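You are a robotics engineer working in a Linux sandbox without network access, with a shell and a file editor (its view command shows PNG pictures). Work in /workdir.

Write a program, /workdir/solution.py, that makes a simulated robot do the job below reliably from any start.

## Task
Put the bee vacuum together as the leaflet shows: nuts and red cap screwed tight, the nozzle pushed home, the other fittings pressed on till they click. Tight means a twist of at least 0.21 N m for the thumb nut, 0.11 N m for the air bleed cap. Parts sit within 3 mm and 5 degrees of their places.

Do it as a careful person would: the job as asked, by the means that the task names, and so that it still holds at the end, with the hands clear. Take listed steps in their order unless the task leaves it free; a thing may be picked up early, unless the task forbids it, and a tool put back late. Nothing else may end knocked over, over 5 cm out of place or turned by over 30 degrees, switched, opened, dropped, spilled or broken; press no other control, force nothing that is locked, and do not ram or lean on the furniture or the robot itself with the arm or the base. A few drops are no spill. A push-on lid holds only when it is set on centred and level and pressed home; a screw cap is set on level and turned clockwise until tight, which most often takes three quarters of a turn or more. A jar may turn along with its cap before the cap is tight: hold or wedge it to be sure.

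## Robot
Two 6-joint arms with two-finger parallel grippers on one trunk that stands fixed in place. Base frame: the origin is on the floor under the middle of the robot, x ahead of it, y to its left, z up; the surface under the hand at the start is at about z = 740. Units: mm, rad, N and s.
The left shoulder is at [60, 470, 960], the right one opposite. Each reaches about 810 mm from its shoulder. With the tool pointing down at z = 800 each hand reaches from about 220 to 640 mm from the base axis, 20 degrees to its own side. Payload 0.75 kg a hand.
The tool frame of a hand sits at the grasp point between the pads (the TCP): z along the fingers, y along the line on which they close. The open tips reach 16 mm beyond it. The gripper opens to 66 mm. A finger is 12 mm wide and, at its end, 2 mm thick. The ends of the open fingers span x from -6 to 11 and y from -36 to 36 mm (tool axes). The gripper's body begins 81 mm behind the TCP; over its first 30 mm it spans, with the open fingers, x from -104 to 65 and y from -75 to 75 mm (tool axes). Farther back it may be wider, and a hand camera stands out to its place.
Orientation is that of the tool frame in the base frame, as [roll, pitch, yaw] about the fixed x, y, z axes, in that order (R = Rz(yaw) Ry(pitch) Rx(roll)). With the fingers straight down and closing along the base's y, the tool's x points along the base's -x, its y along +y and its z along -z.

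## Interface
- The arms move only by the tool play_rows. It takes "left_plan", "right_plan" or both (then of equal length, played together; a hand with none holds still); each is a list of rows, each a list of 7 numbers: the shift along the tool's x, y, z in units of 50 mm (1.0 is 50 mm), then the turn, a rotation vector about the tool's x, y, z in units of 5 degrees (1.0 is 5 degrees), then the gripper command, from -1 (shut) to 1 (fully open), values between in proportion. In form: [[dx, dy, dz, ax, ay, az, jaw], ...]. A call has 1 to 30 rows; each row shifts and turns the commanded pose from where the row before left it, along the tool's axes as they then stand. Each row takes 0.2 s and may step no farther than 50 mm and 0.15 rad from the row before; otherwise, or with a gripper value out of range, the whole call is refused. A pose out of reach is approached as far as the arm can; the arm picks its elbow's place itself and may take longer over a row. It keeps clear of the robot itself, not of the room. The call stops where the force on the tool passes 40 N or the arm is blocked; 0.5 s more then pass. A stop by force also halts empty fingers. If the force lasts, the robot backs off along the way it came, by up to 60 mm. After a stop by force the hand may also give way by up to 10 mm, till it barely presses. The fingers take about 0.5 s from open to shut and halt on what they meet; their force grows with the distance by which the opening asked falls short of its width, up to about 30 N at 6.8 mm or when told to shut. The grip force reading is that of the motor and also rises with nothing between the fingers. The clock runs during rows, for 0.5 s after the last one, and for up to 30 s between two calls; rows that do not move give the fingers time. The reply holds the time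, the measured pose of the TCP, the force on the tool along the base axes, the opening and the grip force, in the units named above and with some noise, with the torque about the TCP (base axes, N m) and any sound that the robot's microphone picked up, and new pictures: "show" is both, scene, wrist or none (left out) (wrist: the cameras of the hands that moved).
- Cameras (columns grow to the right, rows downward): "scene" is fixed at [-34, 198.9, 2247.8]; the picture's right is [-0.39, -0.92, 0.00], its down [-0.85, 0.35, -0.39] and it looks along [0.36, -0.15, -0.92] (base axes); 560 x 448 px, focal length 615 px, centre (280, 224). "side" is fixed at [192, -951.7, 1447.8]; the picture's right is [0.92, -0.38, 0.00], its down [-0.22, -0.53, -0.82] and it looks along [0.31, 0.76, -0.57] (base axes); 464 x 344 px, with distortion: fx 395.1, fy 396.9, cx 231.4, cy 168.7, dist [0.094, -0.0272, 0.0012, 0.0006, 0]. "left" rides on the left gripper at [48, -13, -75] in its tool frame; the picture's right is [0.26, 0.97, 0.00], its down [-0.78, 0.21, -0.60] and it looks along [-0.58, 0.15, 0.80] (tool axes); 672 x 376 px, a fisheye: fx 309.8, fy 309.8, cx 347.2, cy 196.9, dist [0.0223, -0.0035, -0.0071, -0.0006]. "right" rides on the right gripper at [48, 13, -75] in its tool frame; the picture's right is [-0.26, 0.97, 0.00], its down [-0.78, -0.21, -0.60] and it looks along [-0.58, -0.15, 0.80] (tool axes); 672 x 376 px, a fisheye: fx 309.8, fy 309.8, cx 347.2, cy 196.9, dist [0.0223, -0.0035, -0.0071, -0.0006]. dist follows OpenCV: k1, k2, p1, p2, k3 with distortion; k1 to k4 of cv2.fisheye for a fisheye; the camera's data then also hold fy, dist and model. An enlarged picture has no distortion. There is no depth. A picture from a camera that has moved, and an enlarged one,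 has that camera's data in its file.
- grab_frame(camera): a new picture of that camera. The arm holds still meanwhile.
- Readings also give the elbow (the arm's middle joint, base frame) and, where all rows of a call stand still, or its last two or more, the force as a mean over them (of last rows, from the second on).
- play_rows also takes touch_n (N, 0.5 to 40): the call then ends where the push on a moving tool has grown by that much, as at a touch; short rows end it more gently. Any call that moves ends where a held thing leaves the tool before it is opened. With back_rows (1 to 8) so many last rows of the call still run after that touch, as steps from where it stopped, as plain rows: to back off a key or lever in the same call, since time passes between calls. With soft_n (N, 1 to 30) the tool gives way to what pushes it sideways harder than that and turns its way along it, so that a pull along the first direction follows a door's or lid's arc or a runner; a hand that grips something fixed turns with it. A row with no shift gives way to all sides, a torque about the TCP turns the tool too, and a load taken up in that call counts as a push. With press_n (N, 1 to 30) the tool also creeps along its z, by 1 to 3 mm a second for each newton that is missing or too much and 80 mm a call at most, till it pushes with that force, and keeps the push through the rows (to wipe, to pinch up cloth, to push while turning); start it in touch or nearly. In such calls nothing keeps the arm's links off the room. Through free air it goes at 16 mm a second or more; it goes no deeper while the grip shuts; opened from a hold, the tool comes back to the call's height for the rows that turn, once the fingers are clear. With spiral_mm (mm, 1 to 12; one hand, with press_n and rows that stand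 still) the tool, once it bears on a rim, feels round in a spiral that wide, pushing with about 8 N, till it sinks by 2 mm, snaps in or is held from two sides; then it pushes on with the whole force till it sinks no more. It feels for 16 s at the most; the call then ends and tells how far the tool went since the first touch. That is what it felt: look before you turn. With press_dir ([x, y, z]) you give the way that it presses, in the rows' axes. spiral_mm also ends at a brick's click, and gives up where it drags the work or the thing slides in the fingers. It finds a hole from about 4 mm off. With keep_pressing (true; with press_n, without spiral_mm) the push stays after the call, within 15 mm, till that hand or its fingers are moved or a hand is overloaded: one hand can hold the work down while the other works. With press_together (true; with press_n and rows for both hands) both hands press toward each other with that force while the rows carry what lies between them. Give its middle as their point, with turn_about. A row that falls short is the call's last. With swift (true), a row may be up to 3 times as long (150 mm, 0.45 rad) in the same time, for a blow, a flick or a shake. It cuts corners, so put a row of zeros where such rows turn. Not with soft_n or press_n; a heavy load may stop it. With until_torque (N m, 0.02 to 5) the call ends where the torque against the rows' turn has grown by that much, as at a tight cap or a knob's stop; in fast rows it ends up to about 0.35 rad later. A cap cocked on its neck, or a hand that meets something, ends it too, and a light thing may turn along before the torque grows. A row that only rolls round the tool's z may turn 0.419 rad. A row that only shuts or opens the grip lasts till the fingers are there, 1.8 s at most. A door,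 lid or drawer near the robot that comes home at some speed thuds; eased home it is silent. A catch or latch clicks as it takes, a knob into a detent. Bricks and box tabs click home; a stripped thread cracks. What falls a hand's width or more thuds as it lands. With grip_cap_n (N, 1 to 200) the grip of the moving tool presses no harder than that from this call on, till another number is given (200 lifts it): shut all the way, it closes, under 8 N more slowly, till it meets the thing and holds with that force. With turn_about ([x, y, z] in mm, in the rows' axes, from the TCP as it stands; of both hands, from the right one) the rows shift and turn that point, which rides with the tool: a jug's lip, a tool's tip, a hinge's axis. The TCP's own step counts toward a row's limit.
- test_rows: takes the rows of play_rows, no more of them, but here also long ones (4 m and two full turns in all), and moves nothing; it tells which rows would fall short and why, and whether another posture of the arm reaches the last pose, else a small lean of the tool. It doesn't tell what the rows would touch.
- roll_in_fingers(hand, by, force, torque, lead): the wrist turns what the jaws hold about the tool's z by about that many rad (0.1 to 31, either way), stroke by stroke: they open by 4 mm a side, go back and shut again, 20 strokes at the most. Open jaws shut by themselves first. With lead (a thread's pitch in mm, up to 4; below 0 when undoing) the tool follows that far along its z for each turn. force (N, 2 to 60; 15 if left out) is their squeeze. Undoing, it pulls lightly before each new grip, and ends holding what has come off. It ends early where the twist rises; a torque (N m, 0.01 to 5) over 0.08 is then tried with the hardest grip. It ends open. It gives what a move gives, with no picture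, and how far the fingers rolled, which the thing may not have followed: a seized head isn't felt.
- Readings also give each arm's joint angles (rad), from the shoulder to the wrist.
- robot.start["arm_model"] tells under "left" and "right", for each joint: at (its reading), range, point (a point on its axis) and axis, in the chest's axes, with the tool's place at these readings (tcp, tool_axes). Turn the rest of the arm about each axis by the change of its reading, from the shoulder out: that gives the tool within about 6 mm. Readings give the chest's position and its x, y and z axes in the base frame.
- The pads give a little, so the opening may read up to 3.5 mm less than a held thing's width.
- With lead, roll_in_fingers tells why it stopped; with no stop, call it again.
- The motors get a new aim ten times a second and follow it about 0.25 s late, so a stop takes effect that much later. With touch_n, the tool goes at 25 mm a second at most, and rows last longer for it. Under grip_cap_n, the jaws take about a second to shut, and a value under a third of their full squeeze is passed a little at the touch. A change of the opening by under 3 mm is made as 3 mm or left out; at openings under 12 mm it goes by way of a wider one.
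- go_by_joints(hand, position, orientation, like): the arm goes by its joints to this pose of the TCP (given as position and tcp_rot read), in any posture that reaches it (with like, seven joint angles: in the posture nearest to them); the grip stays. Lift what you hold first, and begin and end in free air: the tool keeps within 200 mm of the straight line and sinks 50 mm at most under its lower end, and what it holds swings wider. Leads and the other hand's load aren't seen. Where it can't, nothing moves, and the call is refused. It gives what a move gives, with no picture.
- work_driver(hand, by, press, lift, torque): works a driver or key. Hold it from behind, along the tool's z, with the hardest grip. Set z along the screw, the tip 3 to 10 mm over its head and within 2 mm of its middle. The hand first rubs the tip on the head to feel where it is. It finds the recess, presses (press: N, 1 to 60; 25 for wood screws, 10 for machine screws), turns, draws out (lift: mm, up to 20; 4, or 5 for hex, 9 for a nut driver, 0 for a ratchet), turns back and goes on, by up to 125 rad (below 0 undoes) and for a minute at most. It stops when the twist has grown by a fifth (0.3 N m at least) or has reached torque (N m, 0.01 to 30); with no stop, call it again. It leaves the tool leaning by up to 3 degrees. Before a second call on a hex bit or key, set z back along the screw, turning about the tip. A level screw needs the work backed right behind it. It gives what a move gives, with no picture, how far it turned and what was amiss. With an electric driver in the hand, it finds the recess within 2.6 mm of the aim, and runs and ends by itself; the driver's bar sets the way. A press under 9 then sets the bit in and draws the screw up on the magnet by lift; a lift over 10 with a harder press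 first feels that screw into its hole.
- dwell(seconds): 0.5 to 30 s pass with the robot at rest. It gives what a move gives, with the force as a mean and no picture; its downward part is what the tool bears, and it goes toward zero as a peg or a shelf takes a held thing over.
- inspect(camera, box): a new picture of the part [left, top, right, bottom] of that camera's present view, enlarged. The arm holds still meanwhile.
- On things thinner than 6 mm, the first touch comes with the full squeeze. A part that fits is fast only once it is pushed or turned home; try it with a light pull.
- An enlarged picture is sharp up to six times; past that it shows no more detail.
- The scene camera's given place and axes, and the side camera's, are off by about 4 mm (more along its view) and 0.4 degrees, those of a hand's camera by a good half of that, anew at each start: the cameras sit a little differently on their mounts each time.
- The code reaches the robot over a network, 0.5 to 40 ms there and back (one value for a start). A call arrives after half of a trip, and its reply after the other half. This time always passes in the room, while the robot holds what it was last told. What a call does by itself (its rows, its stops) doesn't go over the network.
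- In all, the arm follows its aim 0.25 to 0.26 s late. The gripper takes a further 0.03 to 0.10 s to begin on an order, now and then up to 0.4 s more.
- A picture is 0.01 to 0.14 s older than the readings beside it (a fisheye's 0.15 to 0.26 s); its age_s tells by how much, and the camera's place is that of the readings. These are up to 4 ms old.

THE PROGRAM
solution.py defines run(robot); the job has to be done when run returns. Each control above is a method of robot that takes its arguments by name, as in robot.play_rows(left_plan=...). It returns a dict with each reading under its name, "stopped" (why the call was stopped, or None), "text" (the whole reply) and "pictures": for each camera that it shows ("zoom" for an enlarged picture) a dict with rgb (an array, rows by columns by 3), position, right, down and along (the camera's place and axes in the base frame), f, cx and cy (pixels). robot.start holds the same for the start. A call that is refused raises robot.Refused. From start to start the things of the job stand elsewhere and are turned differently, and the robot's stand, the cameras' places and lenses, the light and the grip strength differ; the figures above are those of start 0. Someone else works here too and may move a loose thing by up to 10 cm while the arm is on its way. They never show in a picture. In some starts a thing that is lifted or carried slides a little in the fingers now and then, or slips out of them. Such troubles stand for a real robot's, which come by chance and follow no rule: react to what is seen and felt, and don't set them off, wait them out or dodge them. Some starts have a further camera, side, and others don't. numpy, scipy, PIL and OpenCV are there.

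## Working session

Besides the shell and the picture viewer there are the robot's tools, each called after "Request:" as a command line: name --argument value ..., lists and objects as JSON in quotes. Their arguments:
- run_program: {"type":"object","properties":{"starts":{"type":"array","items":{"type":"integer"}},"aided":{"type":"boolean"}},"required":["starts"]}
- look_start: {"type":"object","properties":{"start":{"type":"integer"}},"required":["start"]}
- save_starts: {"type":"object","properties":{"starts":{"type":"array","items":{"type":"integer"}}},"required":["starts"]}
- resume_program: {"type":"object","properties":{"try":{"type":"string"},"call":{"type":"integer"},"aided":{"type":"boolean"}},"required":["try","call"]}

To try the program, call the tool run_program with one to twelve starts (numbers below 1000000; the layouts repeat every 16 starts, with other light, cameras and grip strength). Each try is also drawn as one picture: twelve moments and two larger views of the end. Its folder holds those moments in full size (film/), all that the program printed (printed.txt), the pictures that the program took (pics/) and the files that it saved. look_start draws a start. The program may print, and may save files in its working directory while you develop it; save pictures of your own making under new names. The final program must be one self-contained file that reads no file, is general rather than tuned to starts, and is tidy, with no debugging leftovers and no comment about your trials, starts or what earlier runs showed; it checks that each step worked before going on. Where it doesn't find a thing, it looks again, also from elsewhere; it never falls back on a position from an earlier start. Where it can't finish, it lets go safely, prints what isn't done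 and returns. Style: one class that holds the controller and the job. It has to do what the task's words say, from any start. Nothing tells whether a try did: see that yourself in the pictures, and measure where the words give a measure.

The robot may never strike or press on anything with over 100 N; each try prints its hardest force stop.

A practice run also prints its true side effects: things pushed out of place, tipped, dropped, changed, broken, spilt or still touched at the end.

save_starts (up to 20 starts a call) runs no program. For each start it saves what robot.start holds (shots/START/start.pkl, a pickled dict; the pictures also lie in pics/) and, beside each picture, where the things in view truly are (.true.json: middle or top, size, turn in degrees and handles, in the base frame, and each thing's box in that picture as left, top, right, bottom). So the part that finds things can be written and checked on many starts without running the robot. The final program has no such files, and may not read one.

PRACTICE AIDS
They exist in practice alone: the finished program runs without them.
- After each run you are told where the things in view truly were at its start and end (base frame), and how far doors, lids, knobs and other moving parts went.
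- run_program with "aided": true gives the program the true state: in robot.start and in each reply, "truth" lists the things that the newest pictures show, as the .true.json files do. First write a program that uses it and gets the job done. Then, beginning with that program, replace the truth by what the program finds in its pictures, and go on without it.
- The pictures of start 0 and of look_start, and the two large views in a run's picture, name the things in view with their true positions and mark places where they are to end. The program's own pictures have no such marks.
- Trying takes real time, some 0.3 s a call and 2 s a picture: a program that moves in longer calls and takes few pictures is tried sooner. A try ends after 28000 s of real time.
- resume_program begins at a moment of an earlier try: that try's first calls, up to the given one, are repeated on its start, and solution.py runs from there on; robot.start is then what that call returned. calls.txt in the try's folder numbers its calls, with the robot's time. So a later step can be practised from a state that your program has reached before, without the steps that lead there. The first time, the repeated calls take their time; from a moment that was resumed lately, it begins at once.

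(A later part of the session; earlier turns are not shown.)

Request:
run_program --starts '[3,4,5,6,11,12]' --aided true

```text
start 3: the program ran to its end; ended at 505 s after 260 calls; force stops 0; side effects: none; picture: runs/074_start3/film.png
truly, at the start (base frame, mm): vacuum can middle [483.0, -210.0, 808.0], turned -90.0 degrees; mesh catch cage middle [626.0, -27.0, 790.0], turned -9.0 degrees; seal ring middle [409.0, 13.0, 744.0], turned -96.0 degrees; vacuum top plate middle [378.0, -470.0, 753.0], turned 93.0 degrees; fan filter middle [426.0, 331.0, 749.0], turned 5.0 degrees; suction nozzle middle [450.0, -634.0, 765.0], turned -90.0 degrees; catch cage top middle [582.0, 177.0, 751.0], turned 160.0 degrees; thumb nut middle [409.0, 184.0, 748.0], turned 47.0 degrees; thumb nut middle [321.0, 214.0, 748.0], turned -138.0 degrees; thumb nut middle [307.0, 272.0, 748.0], turned -3.0 degrees; air bleed cap middle [479.0, 174.0, 748.0], turned 9.0 degrees; fan motor middle [314.0, -644.0, 777.0], turned -18.0 degrees; exhaust muffler middle [655.0, -177.0, 753.0], turned 57.0 degrees; battery pack middle [412.0, -764.0, 765.0], turned 144.0 degrees; inlet elbow middle [628.0, -546.0, 761.0], turned 101.0 degrees
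truly, at the end (base frame, mm): vacuum can middle [483.0, -210.0, 808.0], turned -90.0 degrees; mesh catch cage middle [469.0, -210.0, 796.0], turned -116.0 degrees; seal ring middle [409.0, 13.0, 744.0], turned -96.0 degrees; vacuum top plate middle [378.0, -470.0, 753.0], turned 93.0 degrees; fan filter middle [426.0, 331.0, 749.0], turned 5.0 degrees; suction nozzle middle [450.0, -634.0, 765.0], turned -90.0 degrees; catch cage top middle [469.0, -210.0, 851.0], turned 42.0 degrees; thumb nut middle [409.0, 184.0, 748.0], turned 47.0 degrees; thumb nut middle [321.0, 214.0, 748.0], turned -138.0 degrees; thumb nut middle [307.0, 272.0, 748.0], turned -3.0 degrees; air bleed cap middle [479.0, 174.0, 748.0], turned 9.0 degrees; fan motor middle [314.0, -644.0, 777.0], turned -18.0 degrees; exhaust muffler middle [655.0, -177.0, 753.0], turned 57.0 degrees; battery pack middle [412.0, -764.0, 765.0], turned 144.0 degrees; inlet elbow middle [628.0, -546.0, 761.0], turned 101.0 degrees
mine-true [ 6.4  -1.51 -0.  ] 
# 2 cage: call 56 clock 140 cpu 20 ov14
 shift cage right to [ 575. -393.]
 take cage right at [630.61 -29.58] tilt 44 clock 140.2
   width 1.6 grasp off [-0.57 -0.8   1.12 -0.72  0.66  0.79]
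 take cage right at [ 575.13 -393.65] tilt 0 clock 188.4
   width 1.2 grasp off [ 2.74 -0.65 -1.28 -0.33 -0.15 -0.15]
   inserted, short -1.6 clicks 0
   measured cage (array([-0.01, -1.41,  4.59]), 'lean 0.5')
   TRUE on can cage [-1.  -1.5  6. ] tilt 0 yaw -26
# 3 cage top: call 116 clock 231 cpu 25 ov31
 shift cage top left to [ 320. -123.]
 take cage top left at [587.79 174.16] tilt 24 clock 231.0
   width 28.4 grasp off [ 2.26 -0.18  0.41 -0.5   0.22 -0.16]
 take cage top right at [ 320.35 -124.61] tilt 0 clock 271.5
   width 28.4 grasp off [ 0.4  -0.03 -0.09 -0.34 -0.76  0.01]
  [169 play_rows] heard: snap
   inserted, short -0.3 clicks 1
   measured cage top (array([-1.08, -0.88, 99.52]), 'lean 0.1')
   TRUE on can cage top [  0.   -0.5 100. ] tilt 0 yaw 132
# 4 ring: call 175 clock 326 cpu 29 ov45
 take ring right at [414.07  11.04] tilt 0 clock 329.6
!! call 179 ov47 put_on>fetch>take>take>lay_hold>approach the ring cannot be taken as planned
Trying again, since the ring cannot be taken as planned.
# 4 ring: call 194 clock 356 cpu 36 ov47
 take ring right at [413.75  11.14] tilt 0 clock 372.1
!! call 199 ov49 put_on>fetch>take>take>lay_hold>approach the ring cannot be taken as planned
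Trying again, since the ring cannot be taken as planned.
# 4 ring: call 213 clock 393 cpu 45 ov49
 take ring right at [413.72  11.17] tilt 0 clock 410.0
!! call 218 ov51 put_on>fetch>take>take>lay_hold>approach the ring cannot be taken as planned
Trying again, since the ring cannot be taken as planned.
# 4 ring: call 232 clock 430 cpu 53 ov51
 take ring right at [413.75  11.15] tilt 0 clock 447.4
!! call 237 ov53 put_on>fetch>take>take>lay_hold>approach the ring cannot be taken as planned
Trying again, since the ring cannot be taken as planned.
# 4 ring: call 251 clock 468 cpu 61 ov53
 take ring right at [413.75  11.15] tilt 0 clock 484.9
!! call 256 ov55 put_on>fetch>take>take>lay_hold>approach the ring cannot be taken as planned
Giving up, since the ring cannot be taken as planned. Not done: ring, placing the can, plate, nut 1, nut 2, nut 3, tightening nut 1, tightening nut 2, tightening nut 3, checking nut 1, checking nut 2, checking nut 3, cap, tightening the cap, filter, motor, battery, muffler, elbow, nozzle.
end: call 260 clock 505.4 cpu 62

start 4: the program ran to its end; ended at 1901 s after 1250 calls; force stops 0; side effects: none; picture: runs/074_start4/film.png
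truly, at the start (base frame, mm): vacuum can middle [392.0, -127.0, 808.0], turned -173.0 degrees; mesh catch cage middle [659.0, 71.0, 790.0], turned -175.0 degrees; seal ring middle [392.0, 157.0, 744.0], turned -83.0 degrees; vacuum top plate middle [388.0, -362.0, 753.0], turned -87.0 degrees; fan filter middle [411.0, 303.0, 749.0], turned 109.0 degrees; suction nozzle middle [450.0, -534.0, 765.0], turned -90.0 degrees; catch cage top middle [570.0, 236.0, 751.0], turned -72.0 degrees; thumb nut middle [527.0, 50.0, 748.0], turned 92.0 degrees; thumb nut middle [456.0, 396.0, 748.0], turned -51.0 degrees; thumb nut middle [268.0, 64.0, 748.0], turned -101.0 degrees; air bleed cap middle [554.0, 350.0, 748.0], turned -16.0 degrees; fan motor middle [684.0, -578.0, 777.0], turned 127.0 degrees; exhaust muffler middle [356.0, -574.0, 753.0], turned -10.0 degrees; battery pack middle [583.0, -134.0, 765.0], turned -6.0 degrees; inlet elbow middle [524.0, -667.0, 761.0], turned 33.0 degrees
truly, at the end (base frame, mm): vacuum can middle [378.0, 137.0, 808.0], turned -65.0 degrees; mesh catch cage middle [367.0, 133.0, 796.0], turned 170.0 degrees; seal ring middle [367.0, 131.0, 859.0], turned -55.0 degrees; vacuum top plate middle [379.0, 137.0, 876.0], turned -65.0 degrees; fan filter middle [370.0, 181.0, 878.0], turned 2.0 degrees; suction nozzle middle [281.0, 89.0, 921.0], turned -62.0 degrees; catch cage top middle [367.0, 133.0, 851.0], turned -1.0 degrees; thumb nut middle [375.0, 34.0, 877.0], turned 107.0 degrees; thumb nut middle [454.0, 174.0, 877.0], turned 70.0 degrees; thumb nut middle [296.0, 200.0, 877.0], turned 53.0 degrees; air bleed cap middle [316.0, 107.0, 877.0], turned 102.0 degrees; fan motor middle [370.0, 182.0, 907.0], turned -158.0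 degrees; exhaust muffler middle [370.0, 182.0, 947.0], turned 60.0 degrees; battery pack middle [406.0, 96.0, 895.0], turned -64.0 degrees; inlet elbow middle [342.0, 119.0, 903.0], turned -64.0 degrees
ed, short 0.4 clicks 2
   measured motor (array([-44.54,  23.67, 131.38]), 'lean 0.3')
   TRUE on can motor [-43.7  26.2 129.5] tilt 0 yaw -93
# 20 battery: call 938 clock 1413 cpu 59 ov211
 take battery right at [ 588.02 -132.55] tilt 34 clock 1413.4
   width 29.3 grasp off [ 0.53 -0.37  0.95 -0.3  -0.54 -0.23]
!! call 971 ov219 put_on>insert>insert>line_up>settle>settle the right hand is held up by something
Trying again, since the right hand is held up by something.
# 20 battery: call 995 clock 1494 cpu 67 ov220
 take battery right at [ 589.62 -131.65] tilt 34 clock 1493.8
   width 29.3 grasp off [-0.27 -0.43 -0.97 -0.74 -0.59  0.3 ]
  [1030 play_rows] heard: snap
   inserted, short 1.4 clicks 3
   measured battery (array([ 48.92,  18.88, 130.7 ]), 'lean 0.2')
   TRUE on can battery [ 50.   20.3 130. ] tilt 2 yaw 0
# 21 muffler: call 1036 clock 1551 cpu 68 ov230
 shift muffler right to [302. -64.]
 take muffler right at [ 358.89 -571.75] tilt 0 clock 1550.8
   width 43.7 grasp off [ 0.48 -0.08  1.06 -0.37  0.17  0.88]
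 take muffler left at [302.04 -62.93] tilt 0 clock 1588.8
   width 43.8 grasp off [-0.99 -0.08 -0.68 -0.17 -0.31  0.57]
  [1086 play_rows] heard: snap
   inserted, short -0.0 clicks 4
   measured muffler (array([-44.07,  23.99, 193.73]), 'lean 0.1')
   TRUE on can muffler [-44.  26. 194.] tilt 0 yaw 124
# 22 elbow: call 1092 clock 1641 cpu 73 ov244
 shift elbow right to [ 563. -533.]
 take elbow right at [ 502.63 -629.22] tilt 7 clock 1652.8
   width 26.8 grasp off [-1.1   0.03 -0.    0.16  0.58 -0.3 ]
   inserted, short 0.8 clicks 4
 take elbow right at [ 563.04 -534.09] tilt 48 clock 1707.8
!! call 1136 ov255 put_on>fetch>take>take>lay_hold>approach the elbow cannot be taken as planned
Trying again, since the elbow cannot be taken as planned.
# 22 elbow: call 1151 clock 1738 cpu 83 ov255
 take elbow right at [ 563.84 -534.89] tilt 48 clock 1760.7
   width 26.6 grasp off [-3.13  0.06 -3.17 -0.62  6.8  -0.49]
  [1185 play_rows] heard: snap
   inserted, short 3.4 clicks 5
   measured elbow (array([ -0.13,   1.05, 129.12]), 'lean 0.5')
   TRUE on can elbow [  0.4   1.8 128.5] tilt 0 yaw 0
# 23 nozzle: call 1191 clock 1812 cpu 86 ov266
 take nozzle right at [ 498.14 -532.04] tilt 0 clock 1812.0
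   width 32.6 grasp off [ 0.44  0.04  1.28  0.04 -0.19 -0.29]
   measured nozzle (array([  0.4 , -51.14, 184.17]), 'lean 93.4')
   TRUE on can nozzle [  0.2 -49.8 181. ] tilt 94 yaw 93
The bee vacuum is put together.
end: call 1250 clock 1900.8 cpu 87

start 5: the program ran to its end; ended at 1617 s after 1074 calls; force stops 0; side effects: none; picture: runs/074_start5/film.png
truly, at the start (base frame, mm): vacuum can middle [441.0, 139.0, 808.0], turned -89.0 degrees; mesh catch cage middle [489.0, 317.0, 790.0], turned -89.0 degrees; seal ring middle [326.0, 364.0, 744.0], turned -3.0 degrees; vacuum top plate middle [404.0, -108.0, 753.0], turned 6.0 degrees; fan filter middle [395.0, 588.0, 749.0], turned -158.0 degrees; suction nozzle middle [400.0, -284.0, 765.0], turned -90.0 degrees; catch cage top middle [638.0, 438.0, 751.0], turned -59.0 degrees; thumb nut middle [440.0, 513.0, 748.0], turned 3.0 degrees; thumb nut middle [615.0, 224.0, 748.0], turned 99.0 degrees; thumb nut middle [242.0, 170.0, 748.0], turned -84.0 degrees; air bleed cap middle [531.0, 672.0, 748.0], turned -39.0 degrees; fan motor middle [638.0, 118.0, 777.0], turned 76.0 degrees; exhaust muffler middle [427.0, -416.0, 753.0], turned 130.0 degrees; battery pack middle [573.0, -90.0, 765.0], turned 178.0 degrees; inlet elbow middle [557.0, -377.0, 761.0], turned 55.0 degrees
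truly, at the end (base frame, mm): vacuum can middle [369.0, 138.0, 808.0], turned -76.0 degrees; mesh catch cage middle [356.0, 134.0, 796.0], turned -88.0 degrees; seal ring middle [356.0, 135.0, 859.0], turned 11.0 degrees; vacuum top plate middle [370.0, 139.0, 876.0], turned -76.0 degrees; fan filter middle [369.0, 184.0, 878.0], turned 116.0 degrees; suction nozzle middle [400.0, -284.0, 765.0], turned -90.0 degrees; catch cage top middle [356.0, 134.0, 851.0], turned -78.0 degrees; thumb nut middle [452.0, 159.0, 877.0], turned 107.0 degrees; thumb nut middle [347.0, 37.0, 877.0], turned -164.0 degrees; thumb nut middle [301.0, 216.0, 877.0], turned -25.0 degrees; air bleed cap middle [301.0, 122.0, 877.0], turned 46.0 degrees; fan motor middle [638.0, 118.0, 777.0], turned 76.0 degrees; exhaust muffler middle [427.0, -416.0, 753.0], turned 130.0 degrees; battery pack middle [573.0, -90.0, 765.0], turned 178.0 degrees; inlet elbow middle [557.0, -377.0, 761.0], turned 55.0 degrees; honeycomb pack middle [350.0, -810.0, 753.0], turned -86.0 degrees
)
# 14 checking nut 2: call 773 clock 1195 cpu 58 ov163
   measured nut (array([  0.31,  97.96, 128.48]), 'lean 0.2')
# 15 checking nut 3: call 790 clock 1216 cpu 60 ov169
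   measured nut (array([ 93.42, -33.17, 129.55]), 'lean 0.3')
# 16 cap: call 813 clock 1241 cpu 61 ov175
 take cap left at [537.37 667.22] tilt 0 clock 1241.1
   width 27.7 grasp off [-0.38 -0.12 -0.09 -0.06 -0.11  0.03]
   TRUE on can cap [ -1.9 -56.1 131. ] tilt 0 yaw 162
# 17 tightening the cap: call 850 clock 1298 cpu 62 ov186
  [870 play_rows] stopped in row 8 (left hand): the torque grew by the amount asked; the commanded pose is now the measured one
   measured cap (array([  0.17, -57.12, 128.65]), 'lean 0.2')
   TRUE on can cap [ -0.9 -57.1 129. ] tilt 0 yaw 122
# 18 filter: call 887 clock 1352 cpu 64 ov194
 take filter left at [401.8  585.21] tilt 0 clock 1352.3
   width 37.3 grasp off [ 0.04 -0.01  0.48  0.03 -0.43  0.33]
   inserted, short -0.5 clicks 1
   measured filter (array([-45.86,  21.44, 135.21]), 'lean 0.4')
!! call 931 ov204 put_on the filter does not sit in its seat
Trying again, since the filter does not sit in its seat.
# 18 filter: call 945 clock 1418 cpu 74 ov204
 take filter left at [374.12 182.71] tilt 1 clock 1418.0
   width 37.3 grasp off [ 3.95  0.03 -4.37  0.43  0.64  0.32]
   inserted, short -0.5 clicks 1
   measured filter (array([-45.82,  21.51, 135.14]), 'lean 0.6')
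!! call 978 ov214 put_on the filter does not sit in its seat
Trying again, since the filter does not sit in its seat.
# 18 filter: call 992 clock 1479 cpu 84 ov214
 take filter left at [374.48 182.87] tilt 1 clock 1479.0
!! call 1000 ov216 put_on>fetch>take>take>lay_hold the fingers shut to 0.0 mm on the filter
Trying again, since the fingers shut to 0.0 mm on the filter.
# 18 filter: call 1014 clock 1517 cpu 94 ov216
 take filter left at [374.06 183.94] tilt 1 clock 1516.6
   width 37.0 grasp off [ 3.08  0.01 -4.01  0.31  0.88 -0.75]
   inserted, short 0.0 clicks 1
   measured filter (array([-45.82,  21.46, 135.25]), 'lean 1.0')
!! call 1047 ov226 put_on the filter does not sit in its seat
Trying again, since the filter does not sit in its seat.
# 18 filter: call 1061 clock 1579 cpu 104 ov226
 take filter left at [374.19 182.43] tilt 1 clock 1579.4
!! call 1070 ov228 put_on>fetch>take>take>lay_hold the fingers shut to 0.0 mm on the filter
Giving up, since the fingers shut to 0.0 mm on the filter. Not done: filter, motor, battery, muffler, elbow, nozzle.
end: call 1074 clock 1617.4 cpu 105

start 6: the program did not end by itself; ended at 40891 s after 56095 calls; force stops 0; side effects: none; picture: runs/074_start6/film.png
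truly, at the start (base frame, mm): vacuum can middle [472.0, 0.0, 808.0], turned 92.0 degrees; mesh catch cage middle [429.0, 201.0, 790.0], turned -70.0 degrees; seal ring middle [255.0, 203.0, 744.0], turned -172.0 degrees; vacuum top plate middle [291.0, -288.0, 753.0], turned -89.0 degrees; fan filter middle [307.0, 335.0, 749.0], turned -96.0 degrees; suction nozzle middle [350.0, -434.0, 765.0], turned -90.0 degrees; catch cage top middle [574.0, 350.0, 751.0], turned 57.0 degrees; thumb nut middle [292.0, -5.0, 748.0], turned 57.0 degrees; thumb nut middle [369.0, 402.0, 748.0], turned 30.0 degrees; thumb nut middle [365.0, 352.0, 748.0], turned 97.0 degrees; air bleed cap middle [432.0, 411.0, 748.0], turned 140.0 degrees; fan motor middle [473.0, -287.0, 777.0], turned -133.0 degrees; exhaust muffler middle [461.0, -199.0, 753.0], turned -5.0 degrees; battery pack middle [553.0, -339.0, 765.0], turned -65.0 degrees; inlet elbow middle [476.0, -566.0, 761.0], turned -46.0 degrees
truly, at the end (base frame, mm): vacuum can middle [472.0, 0.0, 808.0], turned 92.0 degrees; mesh catch cage middle [486.0, 0.0, 796.0], turned -83.0 degrees; seal ring middle [255.0, 203.0, 744.0], turned -172.0 degrees; vacuum top plate middle [291.0, -288.0, 753.0], turned -89.0 degrees; fan filter middle [307.0, 335.0, 749.0], turned -96.0 degrees; suction nozzle middle [350.0, -434.0, 765.0], turned -90.0 degrees; catch cage top middle [486.0, 0.0, 851.0], turned 29.0 degrees; thumb nut middle [292.0, -5.0, 748.0], turned 57.0 degrees; thumb nut middle [369.0, 402.0, 748.0], turned 30.0 degrees; thumb nut middle [365.0, 352.0, 748.0], turned 97.0 degrees; air bleed cap middle [432.0, 411.0, 748.0], turned 140.0 degrees; fan motor middle [473.0, -287.0, 777.0], turned -133.0 degrees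; exhaust muffler middle [461.0, -199.0, 753.0], turned -5.0 degrees; battery pack middle [553.0, -339.0, 765.0], turned -65.0 degrees; inlet elbow middle [476.0, -566.0, 761.0], turned -46.0 degrees
: row 1 (row 1: the arm would meet the robot's body; short by 17.0 mm and 0.052 rad)
  [56066 play_rows] left hand out of reach, approached as far as the arm can: row 1 (row 1: the arm would meet the robot's body; short by 18.0 mm and 0.052 rad)
  [56068 play_rows] left hand out of reach, approached as far as the arm can: row 1 (row 1: the arm would meet the robot's body; short by 17.0 mm and 0.052 rad)
  [56070 play_rows] left hand out of reach, approached as far as the arm can: row 1 (row 1: the arm would meet the robot's body; short by 17.0 mm and 0.052 rad)
  [56072 play_rows] left hand out of reach, approached as far as the arm can: row 1 (row 1: the arm would meet the robot's body; short by 18.0 mm and 0.052 rad)
  [56074 play_rows] left hand out of reach, approached as far as the arm can: row 1 (row 1: the arm would meet the robot's body; short by 18.0 mm and 0.052 rad)
  [56076 play_rows] left hand out of reach, approached as far as the arm can: row 1 (row 1: the arm would meet the robot's body; short by 16.0 mm and 0.052 rad)
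  [56078 play_rows] left hand out of reach, approached as far as the arm can: row 1 (row 1: the arm would meet the robot's body; short by 17.0 mm and 0.052 rad)
  [56080 play_rows] left hand out of reach, approached as far as the arm can: row 1 (row 1: the arm would meet the robot's body; short by 17.0 mm and 0.052 rad)
  [56082 play_rows] left hand out of reach, approached as far as the arm can: row 1 (row 1: the arm would meet the robot's body; short by 16.0 mm and 0.052 rad)
  [56084 play_rows] left hand out of reach, approached as far as the arm can: row 1 (row 1: the arm would meet the robot's body; short by 16.0 mm and 0.052 rad)
  [56086 play_rows] left hand out of reach, approached as far as the arm can: row 1 (row 1: the arm would meet the robot's body; short by 17.0 mm and 0.052 rad)
  [56088 play_rows] left hand out of reach, approached as far as the arm can: row 1 (row 1: the arm would meet the robot's body; short by 18.0 mm and 0.052 rad)
  [56090 play_rows] left hand out of reach, approached as far as the arm can: row 1 (row 1: the arm would meet the robot's body; short by 17.0 mm and 0.052 rad)
  [56092 play_rows] left hand out of reach, approached as far as the arm can: row 1 (row 1: the arm would meet the robot's body; short by 17.0 mm and 0.052 rad)
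  [56094 play_rows] left hand out of reach, approached as far as the arm can: row 1 (row 1: the arm would meet the robot's body; short by 19.0 mm and 0.052 rad)

start 11: the program ran to its end; ended at 2093 s after 1412 calls; force stops 0; side effects: none; picture: runs/074_start11/film.png
truly, at the start (base frame, mm): vacuum can middle [435.0, 29.0, 808.0], turned -172.0 degrees; mesh catch cage middle [747.0, 196.0, 790.0], turned 134.0 degrees; seal ring middle [374.0, 255.0, 744.0], turned -90.0 degrees; vacuum top plate middle [427.0, -217.0, 753.0], turned -97.0 degrees; fan filter middle [478.0, 542.0, 749.0], turned -29.0 degrees; suction nozzle middle [450.0, -384.0, 765.0], turned -90.0 degrees; catch cage top middle [549.0, 295.0, 751.0], turned -53.0 degrees; thumb nut middle [355.0, 397.0, 748.0], turned 78.0 degrees; thumb nut middle [673.0, 332.0, 748.0], turned -24.0 degrees; thumb nut middle [421.0, 465.0, 748.0], turned -58.0 degrees; air bleed cap middle [536.0, 403.0, 748.0], turned 15.0 degrees; fan motor middle [650.0, 62.0, 777.0], turned -155.0 degrees; exhaust muffler middle [583.0, -135.0, 753.0], turned 4.0 degrees; battery pack middle [404.0, -451.0, 765.0], turned 171.0 degrees; inlet elbow middle [534.0, -479.0, 761.0], turned 87.0 degrees
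truly, at the end (base frame, mm): vacuum can middle [374.0, 139.0, 808.0], turned -75.0 degrees; mesh catch cage middle [361.0, 134.0, 796.0], turned -117.0 degrees; seal ring middle [362.0, 135.0, 859.0], turned -1.0 degrees; vacuum top plate middle [375.0, 139.0, 876.0], turned -75.0 degrees; fan filter middle [374.0, 184.0, 878.0], turned -85.0 degrees; suction nozzle middle [269.0, 110.0, 922.0], turned -72.0 degrees; catch cage top middle [361.0, 134.0, 851.0], turned 10.0 degrees; thumb nut middle [456.0, 161.0, 877.0], turned 130.0 degrees; thumb nut middle [353.0, 38.0, 877.0], turned 76.0 degrees; thumb nut middle [305.0, 216.0, 877.0], turned 44.0 degrees; air bleed cap middle [307.0, 121.0, 877.0], turned 135.0 degrees; fan motor middle [373.0, 184.0, 907.0], turned 87.0 degrees; exhaust muffler middle [373.0, 184.0, 947.0], turned 51.0 degrees; battery pack middle [393.0, 94.0, 894.0], turned -75.0 degrees; inlet elbow middle [334.0, 128.0, 903.0], turned -75.0 degrees; honeycomb pack middle [400.0, -910.0, 753.0], turned -86.0 degrees
130.31]), 'lean 0.3')
   TRUE on can battery [ 48.4  20.2 129. ] tilt 1 yaw 0
# 21 muffler: call 1011 clock 1512 cpu 68 ov220
 shift muffler right to [294. -62.]
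 take muffler right at [ 580.48 -133.02] tilt 12 clock 1512.2
   width 43.5 grasp off [-1.79  0.18 -1.4   0.32 -0.9  -0.03]
 take muffler left at [292.63 -64.9 ] tilt 0 clock 1554.7
   width 43.2 grasp off [-0.73  0.1  -2.89  0.23 -0.81 -0.6 ]
  [1075 play_rows] heard: snap
   inserted, short -0.2 clicks 4
   measured muffler (array([-44.03,  23.89, 193.93]), 'lean 0.1')
   TRUE on can muffler [-44.7  24.4 194. ] tilt 0 yaw 126
# 22 elbow: call 1081 clock 1609 cpu 72 ov234
 shift elbow right to [ 558. -383.]
 take elbow right at [ 488.46 -475.17] tilt 23 clock 1619.9
   width 26.9 grasp off [ 0.38 -0.02  0.63 -0.28  0.21 -0.14]
   inserted, short 0.2 clicks 4
 take elbow right at [ 559.26 -382.53] tilt 55 clock 1668.8
   width 22.7 grasp off [ 10.12  -1.43  -5.94   0.11 -11.02  -3.48]
!! call 1133 ov248 put_on>carry_to the elbow has slid too far in the fingers
Trying again, since the elbow has slid too far in the fingers.
   inserted, short -0.6 clicks 4
# 22 elbow: call 1170 clock 1751 cpu 85 ov253
 shift elbow right to [ 559. -383.]
 take elbow right at [ 557.64 -385.75] tilt 9 clock 1770.4
   width 26.9 grasp off [-0.04  0.02  0.11  1.01  0.3   0.15]
   inserted, short -0.2 clicks 4
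 take elbow right at [ 558.77 -382.56] tilt 48 clock 1830.8
!! call 1231 ov267 put_on>fetch>take>take>lay_hold>approach>settle>settle the right hand is held up by something
Trying again, since the right hand is held up by something.
# 22 elbow: call 1245 clock 1862 cpu 98 ov267
 shift elbow right to [ 559. -383.]
 take elbow right at [ 557.77 -385.97] tilt 9 clock 1880.2
   width 26.9 grasp off [-0.43 -0.28 -0.97 -0.52  0.34  0.74]
   inserted, short -0.2 clicks 4
 take elbow right at [ 559.73 -382.28] tilt 55 clock 1932.6
   width 26.6 grasp off [ 0.04  0.3  -1.96 -0.58  3.74 -0.45]
  [1335 play_rows] heard: snap
   inserted, short 0.1 clicks 5
   measured elbow (array([  0.07,   0.19, 129.5 ]), 'lean 0.2')
   TRUE on can elbow [  0.3   0.5 128.5] tilt 0 yaw 0
# 23 nozzle: call 1341 clock 1995 cpu 102 ov287
 take nozzle right at [ 492.73 -382.12] tilt 0 clock 1994.9
   width 32.6 grasp off [ 0.03  0.04 -0.98  0.02 -0.59  0.08]
   measured nozzle (array([ -0.35, -51.23, 183.65]), 'lean 93.4')
   TRUE on can nozzle [ -1.5 -50.5 182. ] tilt 94 yaw 93
The bee vacuum is put together.
end: call 1412 clock 2093.3 cpu 103

start 12: the program ran to its end; ended at 2028 s after 1282 calls; force stops 0; side effects: none; picture: runs/074_start12/film.png
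truly, at the start (base frame, mm): vacuum can middle [409.0, -63.0, 808.0], turned -93.0 degrees; mesh catch cage middle [640.0, 67.0, 790.0], turned -4.0 degrees; seal ring middle [332.0, 152.0, 744.0], turned -92.0 degrees; vacuum top plate middle [353.0, -327.0, 753.0], turned -85.0 degrees; fan filter middle [288.0, 320.0, 749.0], turned -69.0 degrees; suction nozzle middle [400.0, -484.0, 765.0], turned -90.0 degrees; catch cage top middle [532.0, 308.0, 751.0], turned 77.0 degrees; thumb nut middle [410.0, 361.0, 748.0], turned 57.0 degrees; thumb nut middle [374.0, 513.0, 748.0], turned -99.0 degrees; thumb nut middle [373.0, 303.0, 748.0], turned -124.0 degrees; air bleed cap middle [367.0, 425.0, 748.0], turned -96.0 degrees; fan motor middle [589.0, -75.0, 777.0], turned -146.0 degrees; exhaust muffler middle [567.0, -219.0, 753.0], turned 39.0 degrees; battery pack middle [536.0, -355.0, 765.0], turned 110.0 degrees; inlet elbow middle [544.0, -573.0, 761.0], turned 94.0 degrees
truly, at the end (base frame, mm): vacuum can middle [370.0, 140.0, 808.0], turned -75.0 degrees; mesh catch cage middle [356.0, 138.0, 796.0], turned -25.0 degrees; seal ring middle [358.0, 138.0, 859.0], turned -149.0 degrees; vacuum top plate middle [371.0, 140.0, 876.0], turned -75.0 degrees; fan filter middle [370.0, 186.0, 878.0], turned 7.0 degrees; suction nozzle middle [400.0, -484.0, 765.0], turned -90.0 degrees; catch cage top middle [356.0, 138.0, 851.0], turned 45.0 degrees; thumb nut middle [349.0, 39.0, 877.0], turned 151.0 degrees; thumb nut middle [452.0, 163.0, 877.0], turned -29.0 degrees; thumb nut middle [300.0, 217.0, 877.0], turned -153.0 degrees; air bleed cap middle [303.0, 122.0, 877.0], turned 9.0 degrees; fan motor middle [369.0, 185.0, 907.0], turned -54.0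 degrees; exhaust muffler middle [369.0, 185.0, 947.0], turned 63.0 degrees; battery pack middle [390.0, 95.0, 894.0], turned -75.0 degrees; inlet elbow middle [292.0, -21.0, 757.0], turned -54.0 degrees
lock 1609.2
   width 43.5 grasp off [-0.6   0.03 -0.53 -0.48  0.23 -0.09]
 take muffler left at [287.17 -44.09] tilt 0 clock 1656.7
   width 43.8 grasp off [1.5  0.08 1.48 0.23 0.24 0.58]
  [1131 play_rows] heard: snap
   inserted, short 0.1 clicks 4
   measured muffler (array([-43.94,  23.79, 193.92]), 'lean 0.1')
   TRUE on can muffler [-43.7  24.2 194. ] tilt 0 yaw 138
# 22 elbow: call 1137 clock 1711 cpu 89 ov244
 shift elbow right to [ 511. -485.]
 take elbow right at [ 500.7  -576.55] tilt 32 clock 1722.1
   width 26.9 grasp off [-1.09 -0.32  0.6  -1.03  1.73  4.03]
   inserted, short -0.6 clicks 4
 take elbow right at [ 508.38 -485.14] tilt 55 clock 1779.2
   width 26.7 grasp off [-0.2   0.25 -2.77 -0.17  4.85 -0.81]
  [1192 play_rows] heard: thud | stopped in row 7 (right hand): the held thing left the tool; the commanded pose is now the measured one
!! call 1193 ov257 put_on>carry_to>travel>follow>follow the right arm was stopped: stopped in row 7 (right hand): the held thing left the tool; the commanded pose is now the measured one
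Trying again, since the right arm was stopped: stopped in row 7 (right hand): the held thing left the tool; the commanded pose is now the measured one.
# 22 elbow: call 1208 clock 1834 cpu 102 ov257
 shift elbow right to [ 509. -485.]
 take elbow right at [289.87 -66.57] tilt 24 clock 1852.3
!! call 1214 ov259 put_on>fetch>shift>shift>take>take>lay_hold>approach the elbow cannot be taken as planned
Trying again, since the elbow cannot be taken as planned.
# 22 elbow: call 1229 clock 1883 cpu 112 ov259
 shift elbow right to [ 506. -485.]
 take elbow right at [289.78 -66.57] tilt 24 clock 1900.2
!! call 1235 ov261 put_on>fetch>shift>shift>take>take>lay_hold>approach the elbow cannot be taken as planned
Trying again, since the elbow cannot be taken as planned.
# 22 elbow: call 1250 clock 1931 cpu 123 ov261
 shift elbow right to [ 506. -485.]
 take elbow right at [289.82 -66.56] tilt 24 clock 1948.6
!! call 1256 ov263 put_on>fetch>shift>shift>take>take>lay_hold>approach the elbow cannot be taken as planned
Trying again, since the elbow cannot be taken as planned.
# 22 elbow: call 1271 clock 1980 cpu 133 ov263
 shift elbow right to [ 506. -485.]
 take elbow right at [289.82 -66.58] tilt 24 clock 1997.3
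!! call 1277 ov265 put_on>fetch>shift>shift>take>take>lay_hold>approach the elbow cannot be taken as planned
Giving up, since the elbow cannot be taken as planned. Not done: elbow, nozzle.
end: call 1282 clock 2028.3 cpu 135
```

```bash
cd /workdir; for s in 3 4 5 6 11 12; do echo $s $(stat -c '%y' runs/074_start$s/ck_01.pkl | cut -c12-19) $(ls -t runs/074_start$s/ck_*.pkl | head -1 | xargs stat -c '%y %n' | cut -c12-19,36-); done; grep -v "out of reach" runs/074_start6/printed.txt | head -40; grep "out of reach" runs/074_start6/printed.txt | head -3; grep -n "while " src/*.py; du -sh runs/074_start6; df -h /workdir | tail -1
```

```text
3 15:43:52 15:47:37 runs/074_start3/ck_04.pkl
4 15:44:07 16:13:22 runs/074_start4/ck_24.pkl
5 15:44:06 16:07:11 runs/074_start5/ck_18.pkl
6 15:43:48 15:46:44 runs/074_start6/ck_04.pkl
11 15:43:48 16:16:50 runs/074_start11/ck_24.pkl
12 15:43:48 16:11:37 runs/074_start12/ck_22.pkl
# 0 finding the parts: call 2 clock 2 cpu 0 ov0
   truth can [472.0, 0.0, 808.0] yaw 92.0 tilt 0 mine-true [-9.82  2.52 -0.08] dyaw 0.1
   truth plate [291.0, -288.0, 753.0] yaw -89.0 tilt 0 mine-true [-8.79  1.99  0.17] dyaw -0.3
   truth nut [292.0, -5.0, 748.0] yaw 57.0 tilt 0 mine-true [-10.06   2.63   0.  ] 
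   truth nut [365.0, 352.0, 748.0] yaw 97.0 tilt 0 mine-true [-10.29   3.01  -0.  ] 
   truth nut [369.0, 402.0, 748.0] yaw 30.0 tilt 0 mine-true [-10.54   2.33   0.  ] 
# 1 calibrating the arms: call 17 clock 18 cpu 7 ov0
   truth can [472.0, 0.0, 808.0] yaw 92.0 tilt 0 mine-true [ 0.73  0.34 -0.08] dyaw -0.3
   truth plate [291.0, -288.0, 753.0] yaw -89.0 tilt 0 mine-true [ 1.06 -0.44  0.17] dyaw -0.9
   truth nut [292.0, -5.0, 748.0] yaw 57.0 tilt 0 mine-true [0.84 0.89 0.  ] 
   truth nut [365.0, 352.0, 748.0] yaw 97.0 tilt 0 mine-true [ 0.62  1.28 -0.  ] 
   truth nut [369.0, 402.0, 748.0] yaw 30.0 tilt 0 mine-true [0.37 0.59 0.  ] 
# 2 cage: call 65 clock 144 cpu 16 ov14
 take cage left at [429.88 201.71] tilt 24 clock 162.0
   width 2.6 grasp off [-0.02  0.47 -1.41  0.25 -0.29 -0.14]
   inserted, short -0.7 clicks 0
   measured cage (array([ 0.96, -0.52,  5.56]), 'lean 0.1')
   TRUE on can cage [0.5 0.5 6. ] tilt 0 yaw -175
# 3 cage top: call 112 clock 207 cpu 19 ov27
 take cage top left at [573.6  350.97] tilt 24 clock 207.2
   width 28.4 grasp off [-0.1  -0.08  0.76  0.1   0.12  0.07]
  [142 play_rows] heard: snap
   inserted, short -0.4 clicks 1
   measured cage top (array([-0.25, -0.99, 99.58]), 'lean 0.1')
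   TRUE on can cage top [ -0.5  -0.5 100. ] tilt 0 yaw -63
# 4 ring: call 148 clock 253 cpu 22 ov37
 take ring left at [256.85 204.79] tilt 0 clock 259.0
  [54 play_rows] right hand out of reach, approached as far as the arm can: row 4 (row 4: the arm would meet the robot's body; short by 8.0 mm and 0.0 rad)
  [56 play_rows] right hand out of reach, approached as far as the arm can: row 1 (row 1: the arm would meet the robot's body; short by 18.0 mm and 0.0 rad)
  [58 play_rows] right hand out of reach, approached as far as the arm can: row 1 (row 1: the arm would meet the robot's body; short by 17.0 mm and 0.017 rad)
src/f_control.py:77:        while aims:
src/g_handling.py:219:        """Poses at which the thing can stand while a hand takes it anew."""
src/h_screwing.py:100:        while self.twist(hand) < wanted and self.angles(hand)[5] < -0.3:
src/i_job.py:52:        while missing := [thing.kind for thing in self.parts if thing.sought]:
src/i_job.py:267:            while left:
56M	runs/074_start6
/dev/vda        252G  5.4G   76G   7% /
```

```bash
cd /workdir && for s in 4 5 11 12; do echo == $s; grep -E "^!!|heard: (pop|thud)|reach|blocked" runs/074_start$s/printed.txt | cut -c1-200; done; head -12 runs/074_start3/printed.txt; sed -n 1,200p src/e_survey.py | head -170
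```

```text
== 4
!! call 971 ov219 put_on>insert>insert>line_up>settle>settle the right hand is held up by something
!! call 1136 ov255 put_on>fetch>take>take>lay_hold>approach the elbow cannot be taken as planned
== 5
  [35 play_rows] left hand out of reach, approached as far as the arm can: row 8 (row 8: the arm would meet the robot's body; short by 3.0 mm and 0.0 rad)
!! call 560 ov128 screw_tight>tighten>stroke>regrip the nut is not seen between the fingers
!! call 590 ov132 screw_tight>tighten>twist_up>regrip the nut is not seen between the fingers
!! call 931 ov204 put_on the filter does not sit in its seat
!! call 978 ov214 put_on the filter does not sit in its seat
!! call 1000 ov216 put_on>fetch>take>take>lay_hold the fingers shut to 0.0 mm on the filter
!! call 1047 ov226 put_on the filter does not sit in its seat
!! call 1070 ov228 put_on>fetch>take>take>lay_hold the fingers shut to 0.0 mm on the filter
== 11
!! call 250 ov58 put_on>fetch>take>take>glide>follow>follow the right arm was stopped: stopped in row 7 (right hand): the held thing left the tool; the commanded pose is now the measured one
!! call 1133 ov248 put_on>carry_to the elbow has slid too far in the fingers
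!! call 1231 ov267 put_on>fetch>take>take>lay_hold>approach>settle>settle the right hand is held up by something
== 12
!! call 61 ov16 put_on>fetch>shift>shift>take>take>lay_hold>approach>expect the cage is not where it was seen
  [909 play_rows] right hand out of reach, approached as far as the arm can: row 1 (row 1: the arm would meet the robot's body; short by 3.0 mm and 0.017 rad)
  [911 play_rows] right hand out of reach, approached as far as the arm can: row 1 (row 1: the arm would meet the robot's body; short by 6.0 mm and 0.017 rad)
  [914 play_rows] right hand out of reach, approached as far as the arm can: row 1 (row 1: the arm would meet the robot's body; short by 13.0 mm and 0.017 rad)
  [916 play_rows] right hand out of reach, approached as far as the arm can: row 1 (row 1: the arm would meet the robot's body; short by 17.0 mm and 0.017 rad)
!! call 980 ov215 put_on>insert>insert>line_up>settle>settle the right hand is held up by something
  [1192 play_rows] heard: thud | stopped in row 7 (right hand): the held thing left the tool; the commanded pose is now the measured one
!! call 1193 ov257 put_on>carry_to>travel>follow>follow the right arm was stopped: stopped in row 7 (right hand): the held thing left the tool; the commanded pose is now the measured one
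!! call 1214 ov259 put_on>fetch>shift>shift>take>take>lay_hold>approach the elbow cannot be taken as planned
!! call 1235 ov261 put_on>fetch>shift>shift>take>take>lay_hold>approach the elbow cannot be taken as planned
!! call 1256 ov263 put_on>fetch>shift>shift>take>take>lay_hold>approach the elbow cannot be taken as planned
!! call 1277 ov265 put_on>fetch>shift>shift>take>take>lay_hold>approach the elbow cannot be taken as planned
# 0 finding the parts: call 2 clock 2 cpu 0 ov0
   truth can [483.0, -210.0, 808.0] yaw -90.0 tilt 0 mine-true [ 1.7   2.65 -0.08] dyaw -0.1
   truth plate [378.0, -470.0, 753.0] yaw 93.0 tilt 0 mine-true [0.48 3.39 0.13] dyaw 0.1
   truth nut [321.0, 214.0, 748.0] yaw -138.0 tilt 0 mine-true [ 3.    3.21 -0.  ] 
   truth nut [409.0, 184.0, 748.0] yaw 47.0 tilt 0 mine-true [ 2.32  2.43 -0.01] 
   truth nut [307.0, 272.0, 748.0] yaw -3.0 tilt 0 mine-true [ 3.15  3.31 -0.  ] 
# 1 calibrating the arms: call 17 clock 18 cpu 10 ov0
   truth can [483.0, -210.0, 808.0] yaw -90.0 tilt 0 mine-true [ 5.35 -2.82 -0.08] dyaw -0.5
   truth plate [378.0, -470.0, 753.0] yaw 93.0 tilt 0 mine-true [ 2.99 -0.64  0.13] dyaw -0.3
   truth nut [321.0, 214.0, 748.0] yaw -138.0 tilt 0 mine-true [ 6.25 -1.61 -0.  ] 
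   truth nut [409.0, 184.0, 748.0] yaw 47.0 tilt 0 mine-true [ 5.57 -2.39 -0.01] 
   truth nut [307.0, 272.0, 748.0] yaw -3.0 tilt 0 mine-true [ 6.4  -1.51 -0.  ] 


# ---------------------------------------------------------------- finding things anywhere on the table

# Red over green and blue over green, then the least and the most brightness: logarithms, against the table's wood.
GREEN, RED, ORANGE = (-0.27, 0.0, -1.2, 0.1), (0.33, -0.01, -0.8, 0.3), (0.24, -0.19, -0.6, 0.4)
YELLOW, BLUE = (-0.01, -0.27, -0.8, 0.5), (-0.3, 0.45, -0.8, 0.3)
PALE, DARK = (-0.07, 0.14, -0.35, 0.8), (-0.07, 0.15, -1.6, -0.25)
COLOURS = {'leaflet': PALE, 'can': GREEN, 'plate': PALE, 'ring': RED, 'tin': PALE, 'cage top': YELLOW, 'cage': YELLOW,
           'nozzle': BLUE, 'elbow': PALE, 'motor': DARK, 'muffler': BLUE, 'battery': ORANGE, 'filter': PALE, 'cap': RED,
           'nut': YELLOW}
MID_TABLE = np.array([(320, -300), (620, 300)])
FARTHEST = 850  # from a shoulder


def project(view, points):
    return pixels(view, apply(inv(view.camera), points))


def on_level(view, uv, z):
    """The points at height z that these pixels show."""
    rays = np.c_[(np.reshape(uv, (-1, 2)) - view.centre) / view.f, np.ones(np.size(uv) // 2)] @ view.camera[:3, :3].T
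    return view.camera[:3, 3] + rays * (z - view.camera[2, 3]) / np.minimum(rays[:, 2:], -0.05)


def pixels_over(view, extent, z):
    """The pixels that show a level rectangle, given by its least and its greatest x and y."""
    height, width = view.image.shape[:2]
    v, u = np.mgrid[2:height:4, 2:width:4]
    xy = on_level(view, np.c_[u.ravel(), v.ravel()], z)[:, :2]
    inside = np.all((xy > extent[0]) & (xy < extent[1]), axis=1).reshape(u.shape)
    return cv2.resize(inside.astype(np.uint8), (width, height), interpolation=cv2.INTER_NEAREST).astype(bool)


def pixels_beside(view, things):
    """The pixels that none of these things covers."""
    mask = np.zeros(view.image.shape[:2], np.uint8)
    for thing in things:
        points = apply(thing.T, SHAPES[thing.kind].points)
        if thing.kind == 'leaflet':
            points = np.r_[points, points * (1, 1, 0) + (0, 0, TABLE)]
        if apply(inv(view.camera), points)[:, 2].min() > 30 and thing.kind != 'board':
            cv2.fillConvexPoly(mask, cv2.convexHull(project(view, points).astype(np.int32)), 1)
    return cv2.dilate(mask, np.ones((7, 7))) == 0


def stitch(whole, tiles, scale):
    """Joins enlarged pictures into one, each brought to the brightness of the whole picture."""
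    size = scale * np.array(whole['rgb'].shape[1::-1])
    coarse = cv2.resize(np.asarray(whole['rgb']), tuple(size)).astype(np.float32)
    rgb = coarse.copy()
    for tile in tiles:
        k = scale * whole['f'] / tile['f']
        shift = scale * np.array([whole['cx'], whole['cy']]) - 0.5 - k * (np.array([tile['cx'], tile['cy']]) - 0.5)
        fine = cv2.warpAffine(np.float32(tile['rgb']), np.c_[k * np.eye(2), shift], tuple(size), borderValue=(-1e6,) * 3)
        inside = fine[..., 0] >= 0
        rgb[inside] = fine[inside] * np.median((coarse[inside][::17] + 1) / (fine[inside][::17] + 1), axis=0)
    return dict(whole, rgb=np.clip(rgb, 0, 255).astype(np.uint8), **{key: scale * whole[key] for key in ('f', 'cx', 'cy')})


def tones_of(view, wood):
    """Hue and brightness of each pixel against those of the wood, which most of the given pixels show."""
    red, green, blue = np.moveaxis(view.image - np.median(view.image[wood][::7], axis=0), 2, 0)
    return red - green, blue - green, (red + green + blue) / 3


def coloured(tones, colour):
    """How well each pixel has this colour, from 0 to 1."""
    red, blue, darkest, brightest = colour
    along = (tones[0] * red + tones[1] * blue) / (red ** 2 + blue ** 2)
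    aside = abs(tones[1] * red - tones[0] * blue) / (red ** 2 + blue ** 2)
    return np.clip(2 * (along - 0.6 * aside - 0.2), 0, 1) * ((along < 2.4) & (tones[2] > darkest) & (tones[2] < brightest))


def unlike_wood(tones):
    return np.clip(12 * (np.hypot(tones[0], tones[1]) - 0.05), 0, 1)


def table_extent(view, tones):
    """The least and the greatest x and y of the table top, as far as the view shows it."""
    wood = (np.hypot(tones[0], tones[1]) < 0.07 + np.clip(tones[2], 0, 0.04)) & (abs(tones[2]) < 0.4)
    wood = cv2.medianBlur(wood.astype(np.uint8), 11)
    for operation, size in ((cv2.MORPH_OPEN, 5), (cv2.MORPH_CLOSE, 25), (cv2.MORPH_OPEN, 45)):
        wood = cv2.morphologyEx(wood, operation, np.ones((size, size)))
    _, labels, sizes, _ = cv2.connectedComponentsWithStats(wood)
    uv = np.argwhere(labels == 1 + sizes[1:, cv2.CC_STAT_AREA].argmax())[::5, ::-1]
    return np.percentile(on_level(view, uv, TABLE)[:, :2], (0.3, 99.7), axis=0)


def filling(shape):
    """Points spread through a shape's bodies."""
    points = np.random.default_rng(0).uniform(shape.low, shape.high, (3000, 3))
    return points[distance_to(shape, points) < 0][:150]


def resting(kind, turn):
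    """The pose of a thing that lies on the table, turned like this."""
    return pose(turn, (0, 0, -(SHAPES[kind].points @ turn[2]).min()))


def rests(kind):
    """The poses in which a thing is left on the table."""
    if kind == 'elbow':
        turns = rot(x=37 * DEG), rot(x=18 * DEG), rot(y=99 * DEG), rot(y=-99 * DEG)
        return [resting(kind, turn) for turn in turns] + [at(z=PEG[2, 3] + 1) @ LEAN_ON_PEG]
    return [CRADLE if kind == 'nozzle' else ORIGIN]


def blobs(view, colour, kind, rest, table):
    """Places on the table where an outlined patch of colour has about the size of such a thing, the clearest first."""
    height = TABLE + apply(rest, filling(SHAPES[kind]))[:, 2].mean()
    allowed = pixels_over(view, table, height)
    if not allowed.any():
        return
    middle = on_level(view, np.argwhere(allowed)[:, ::-1].mean(0), TABLE)[0]
    half = int(disc_of(SHAPES[kind], rest)[2] * view.f / norm(middle - view.camera[:3, 3])) + 2
    colour, wide = (colour * allowed).astype(np.float32), int(1.2 * half)
    ridges = ridge_maps(view, 0)
    outlined = np.min([cv2.blur(m, (wide + 1,) * 2) for m in ridges[::2] + ridges[1::2]], axis=0)
    clarity = cv2.blur(colour, (2 * half + 1,) * 2) - cv2.blur(colour, (4 * half + 1,) * 2)
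    clarity *= cv2.resize(outlined, clarity.shape[::-1]) + 0.001
    least = 0.03 * clarity.max() + 1e-6
    for _ in range(8):
        v, u = np.unravel_index(clarity.argmax(), clarity.shape)
        if clarity[v, u] <= least:
            return
        clarity[max(v - half, 0):v + half + 1, max(u - half, 0):u + half + 1] = 0
        top, left = max(v - wide, 0), max(u - wide, 0)
        moments = cv2.moments(colour[top:v + wide + 1, left:u + wide + 1])
        yield on_level(view, (left + moments['m10'] / moments['m00'], top + moments['m01'] / moments['m00']), height)[0, :2]


def spot(view, colour, kind, poses, table, blockers, least):
    """The best fit of a thing, resting in one of these poses, among the patches of its colour; or None."""
    shape, body, best = SHAPES[kind], filling(SHAPES[kind]), None
    radius = disc_of(shape, poses[0])[2]
    for x, y in blobs(view, colour, kind, poses[0], table):
        if kind not in FIXTURES and min(norm((x, y) - shoulder(hand)[:2]) for hand in HANDS) > FARTHEST:
            continue
        scale = norm((x, y, TABLE) - view.camera[:3, 3]) / view.f
        pitch, options = max(2.5 * scale, radius / 22), []
        for rest in poses:
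            level = abs(rest[2, 2]) > 0.99 and PARTS[kind].round
            within, yaws = (8 + 0.7 * radius, (0,)) if level else (8 + 0.25 * radius, span(12 * DEG, 1.5 * pitch / radius))
            for yaw in range(0, 360, 360 if level else 24):
                T = at(x, y, TABLE, yaw * DEG) @ at(*-apply(rest, body).mean(0)[:2]) @ rest
                options.append(search(view, shape, T, around(T, within, pitch, (0,), yaws), blockers, pitch / scale))
        for T, _ in sorted(options, key=lambda option: -option[1])[:3]:
            lean = 0.1 if kind == 'elbow' else 0.02 if kind == 'leaflet' else 0.003
            found = fit(view, shape, T, (9, 9, 0.5, lean, lean, 0.2), blockers, (7, 5, 3, 2.5))
            uv = project(view, apply(found.T, body))
            uv = uv[in_picture(view, uv)].astype(int)
            found.colour = colour[uv[:, 1], uv[:, 0]].sum() / len(body)
            found.quality = found.share + 0.4 * found.colour
            if found.colour > 0.2 and found.share > least and (best is None or found.quality > best.quality):
                best = found
        if best and best.quality > 1.15:
            break
    return best
```

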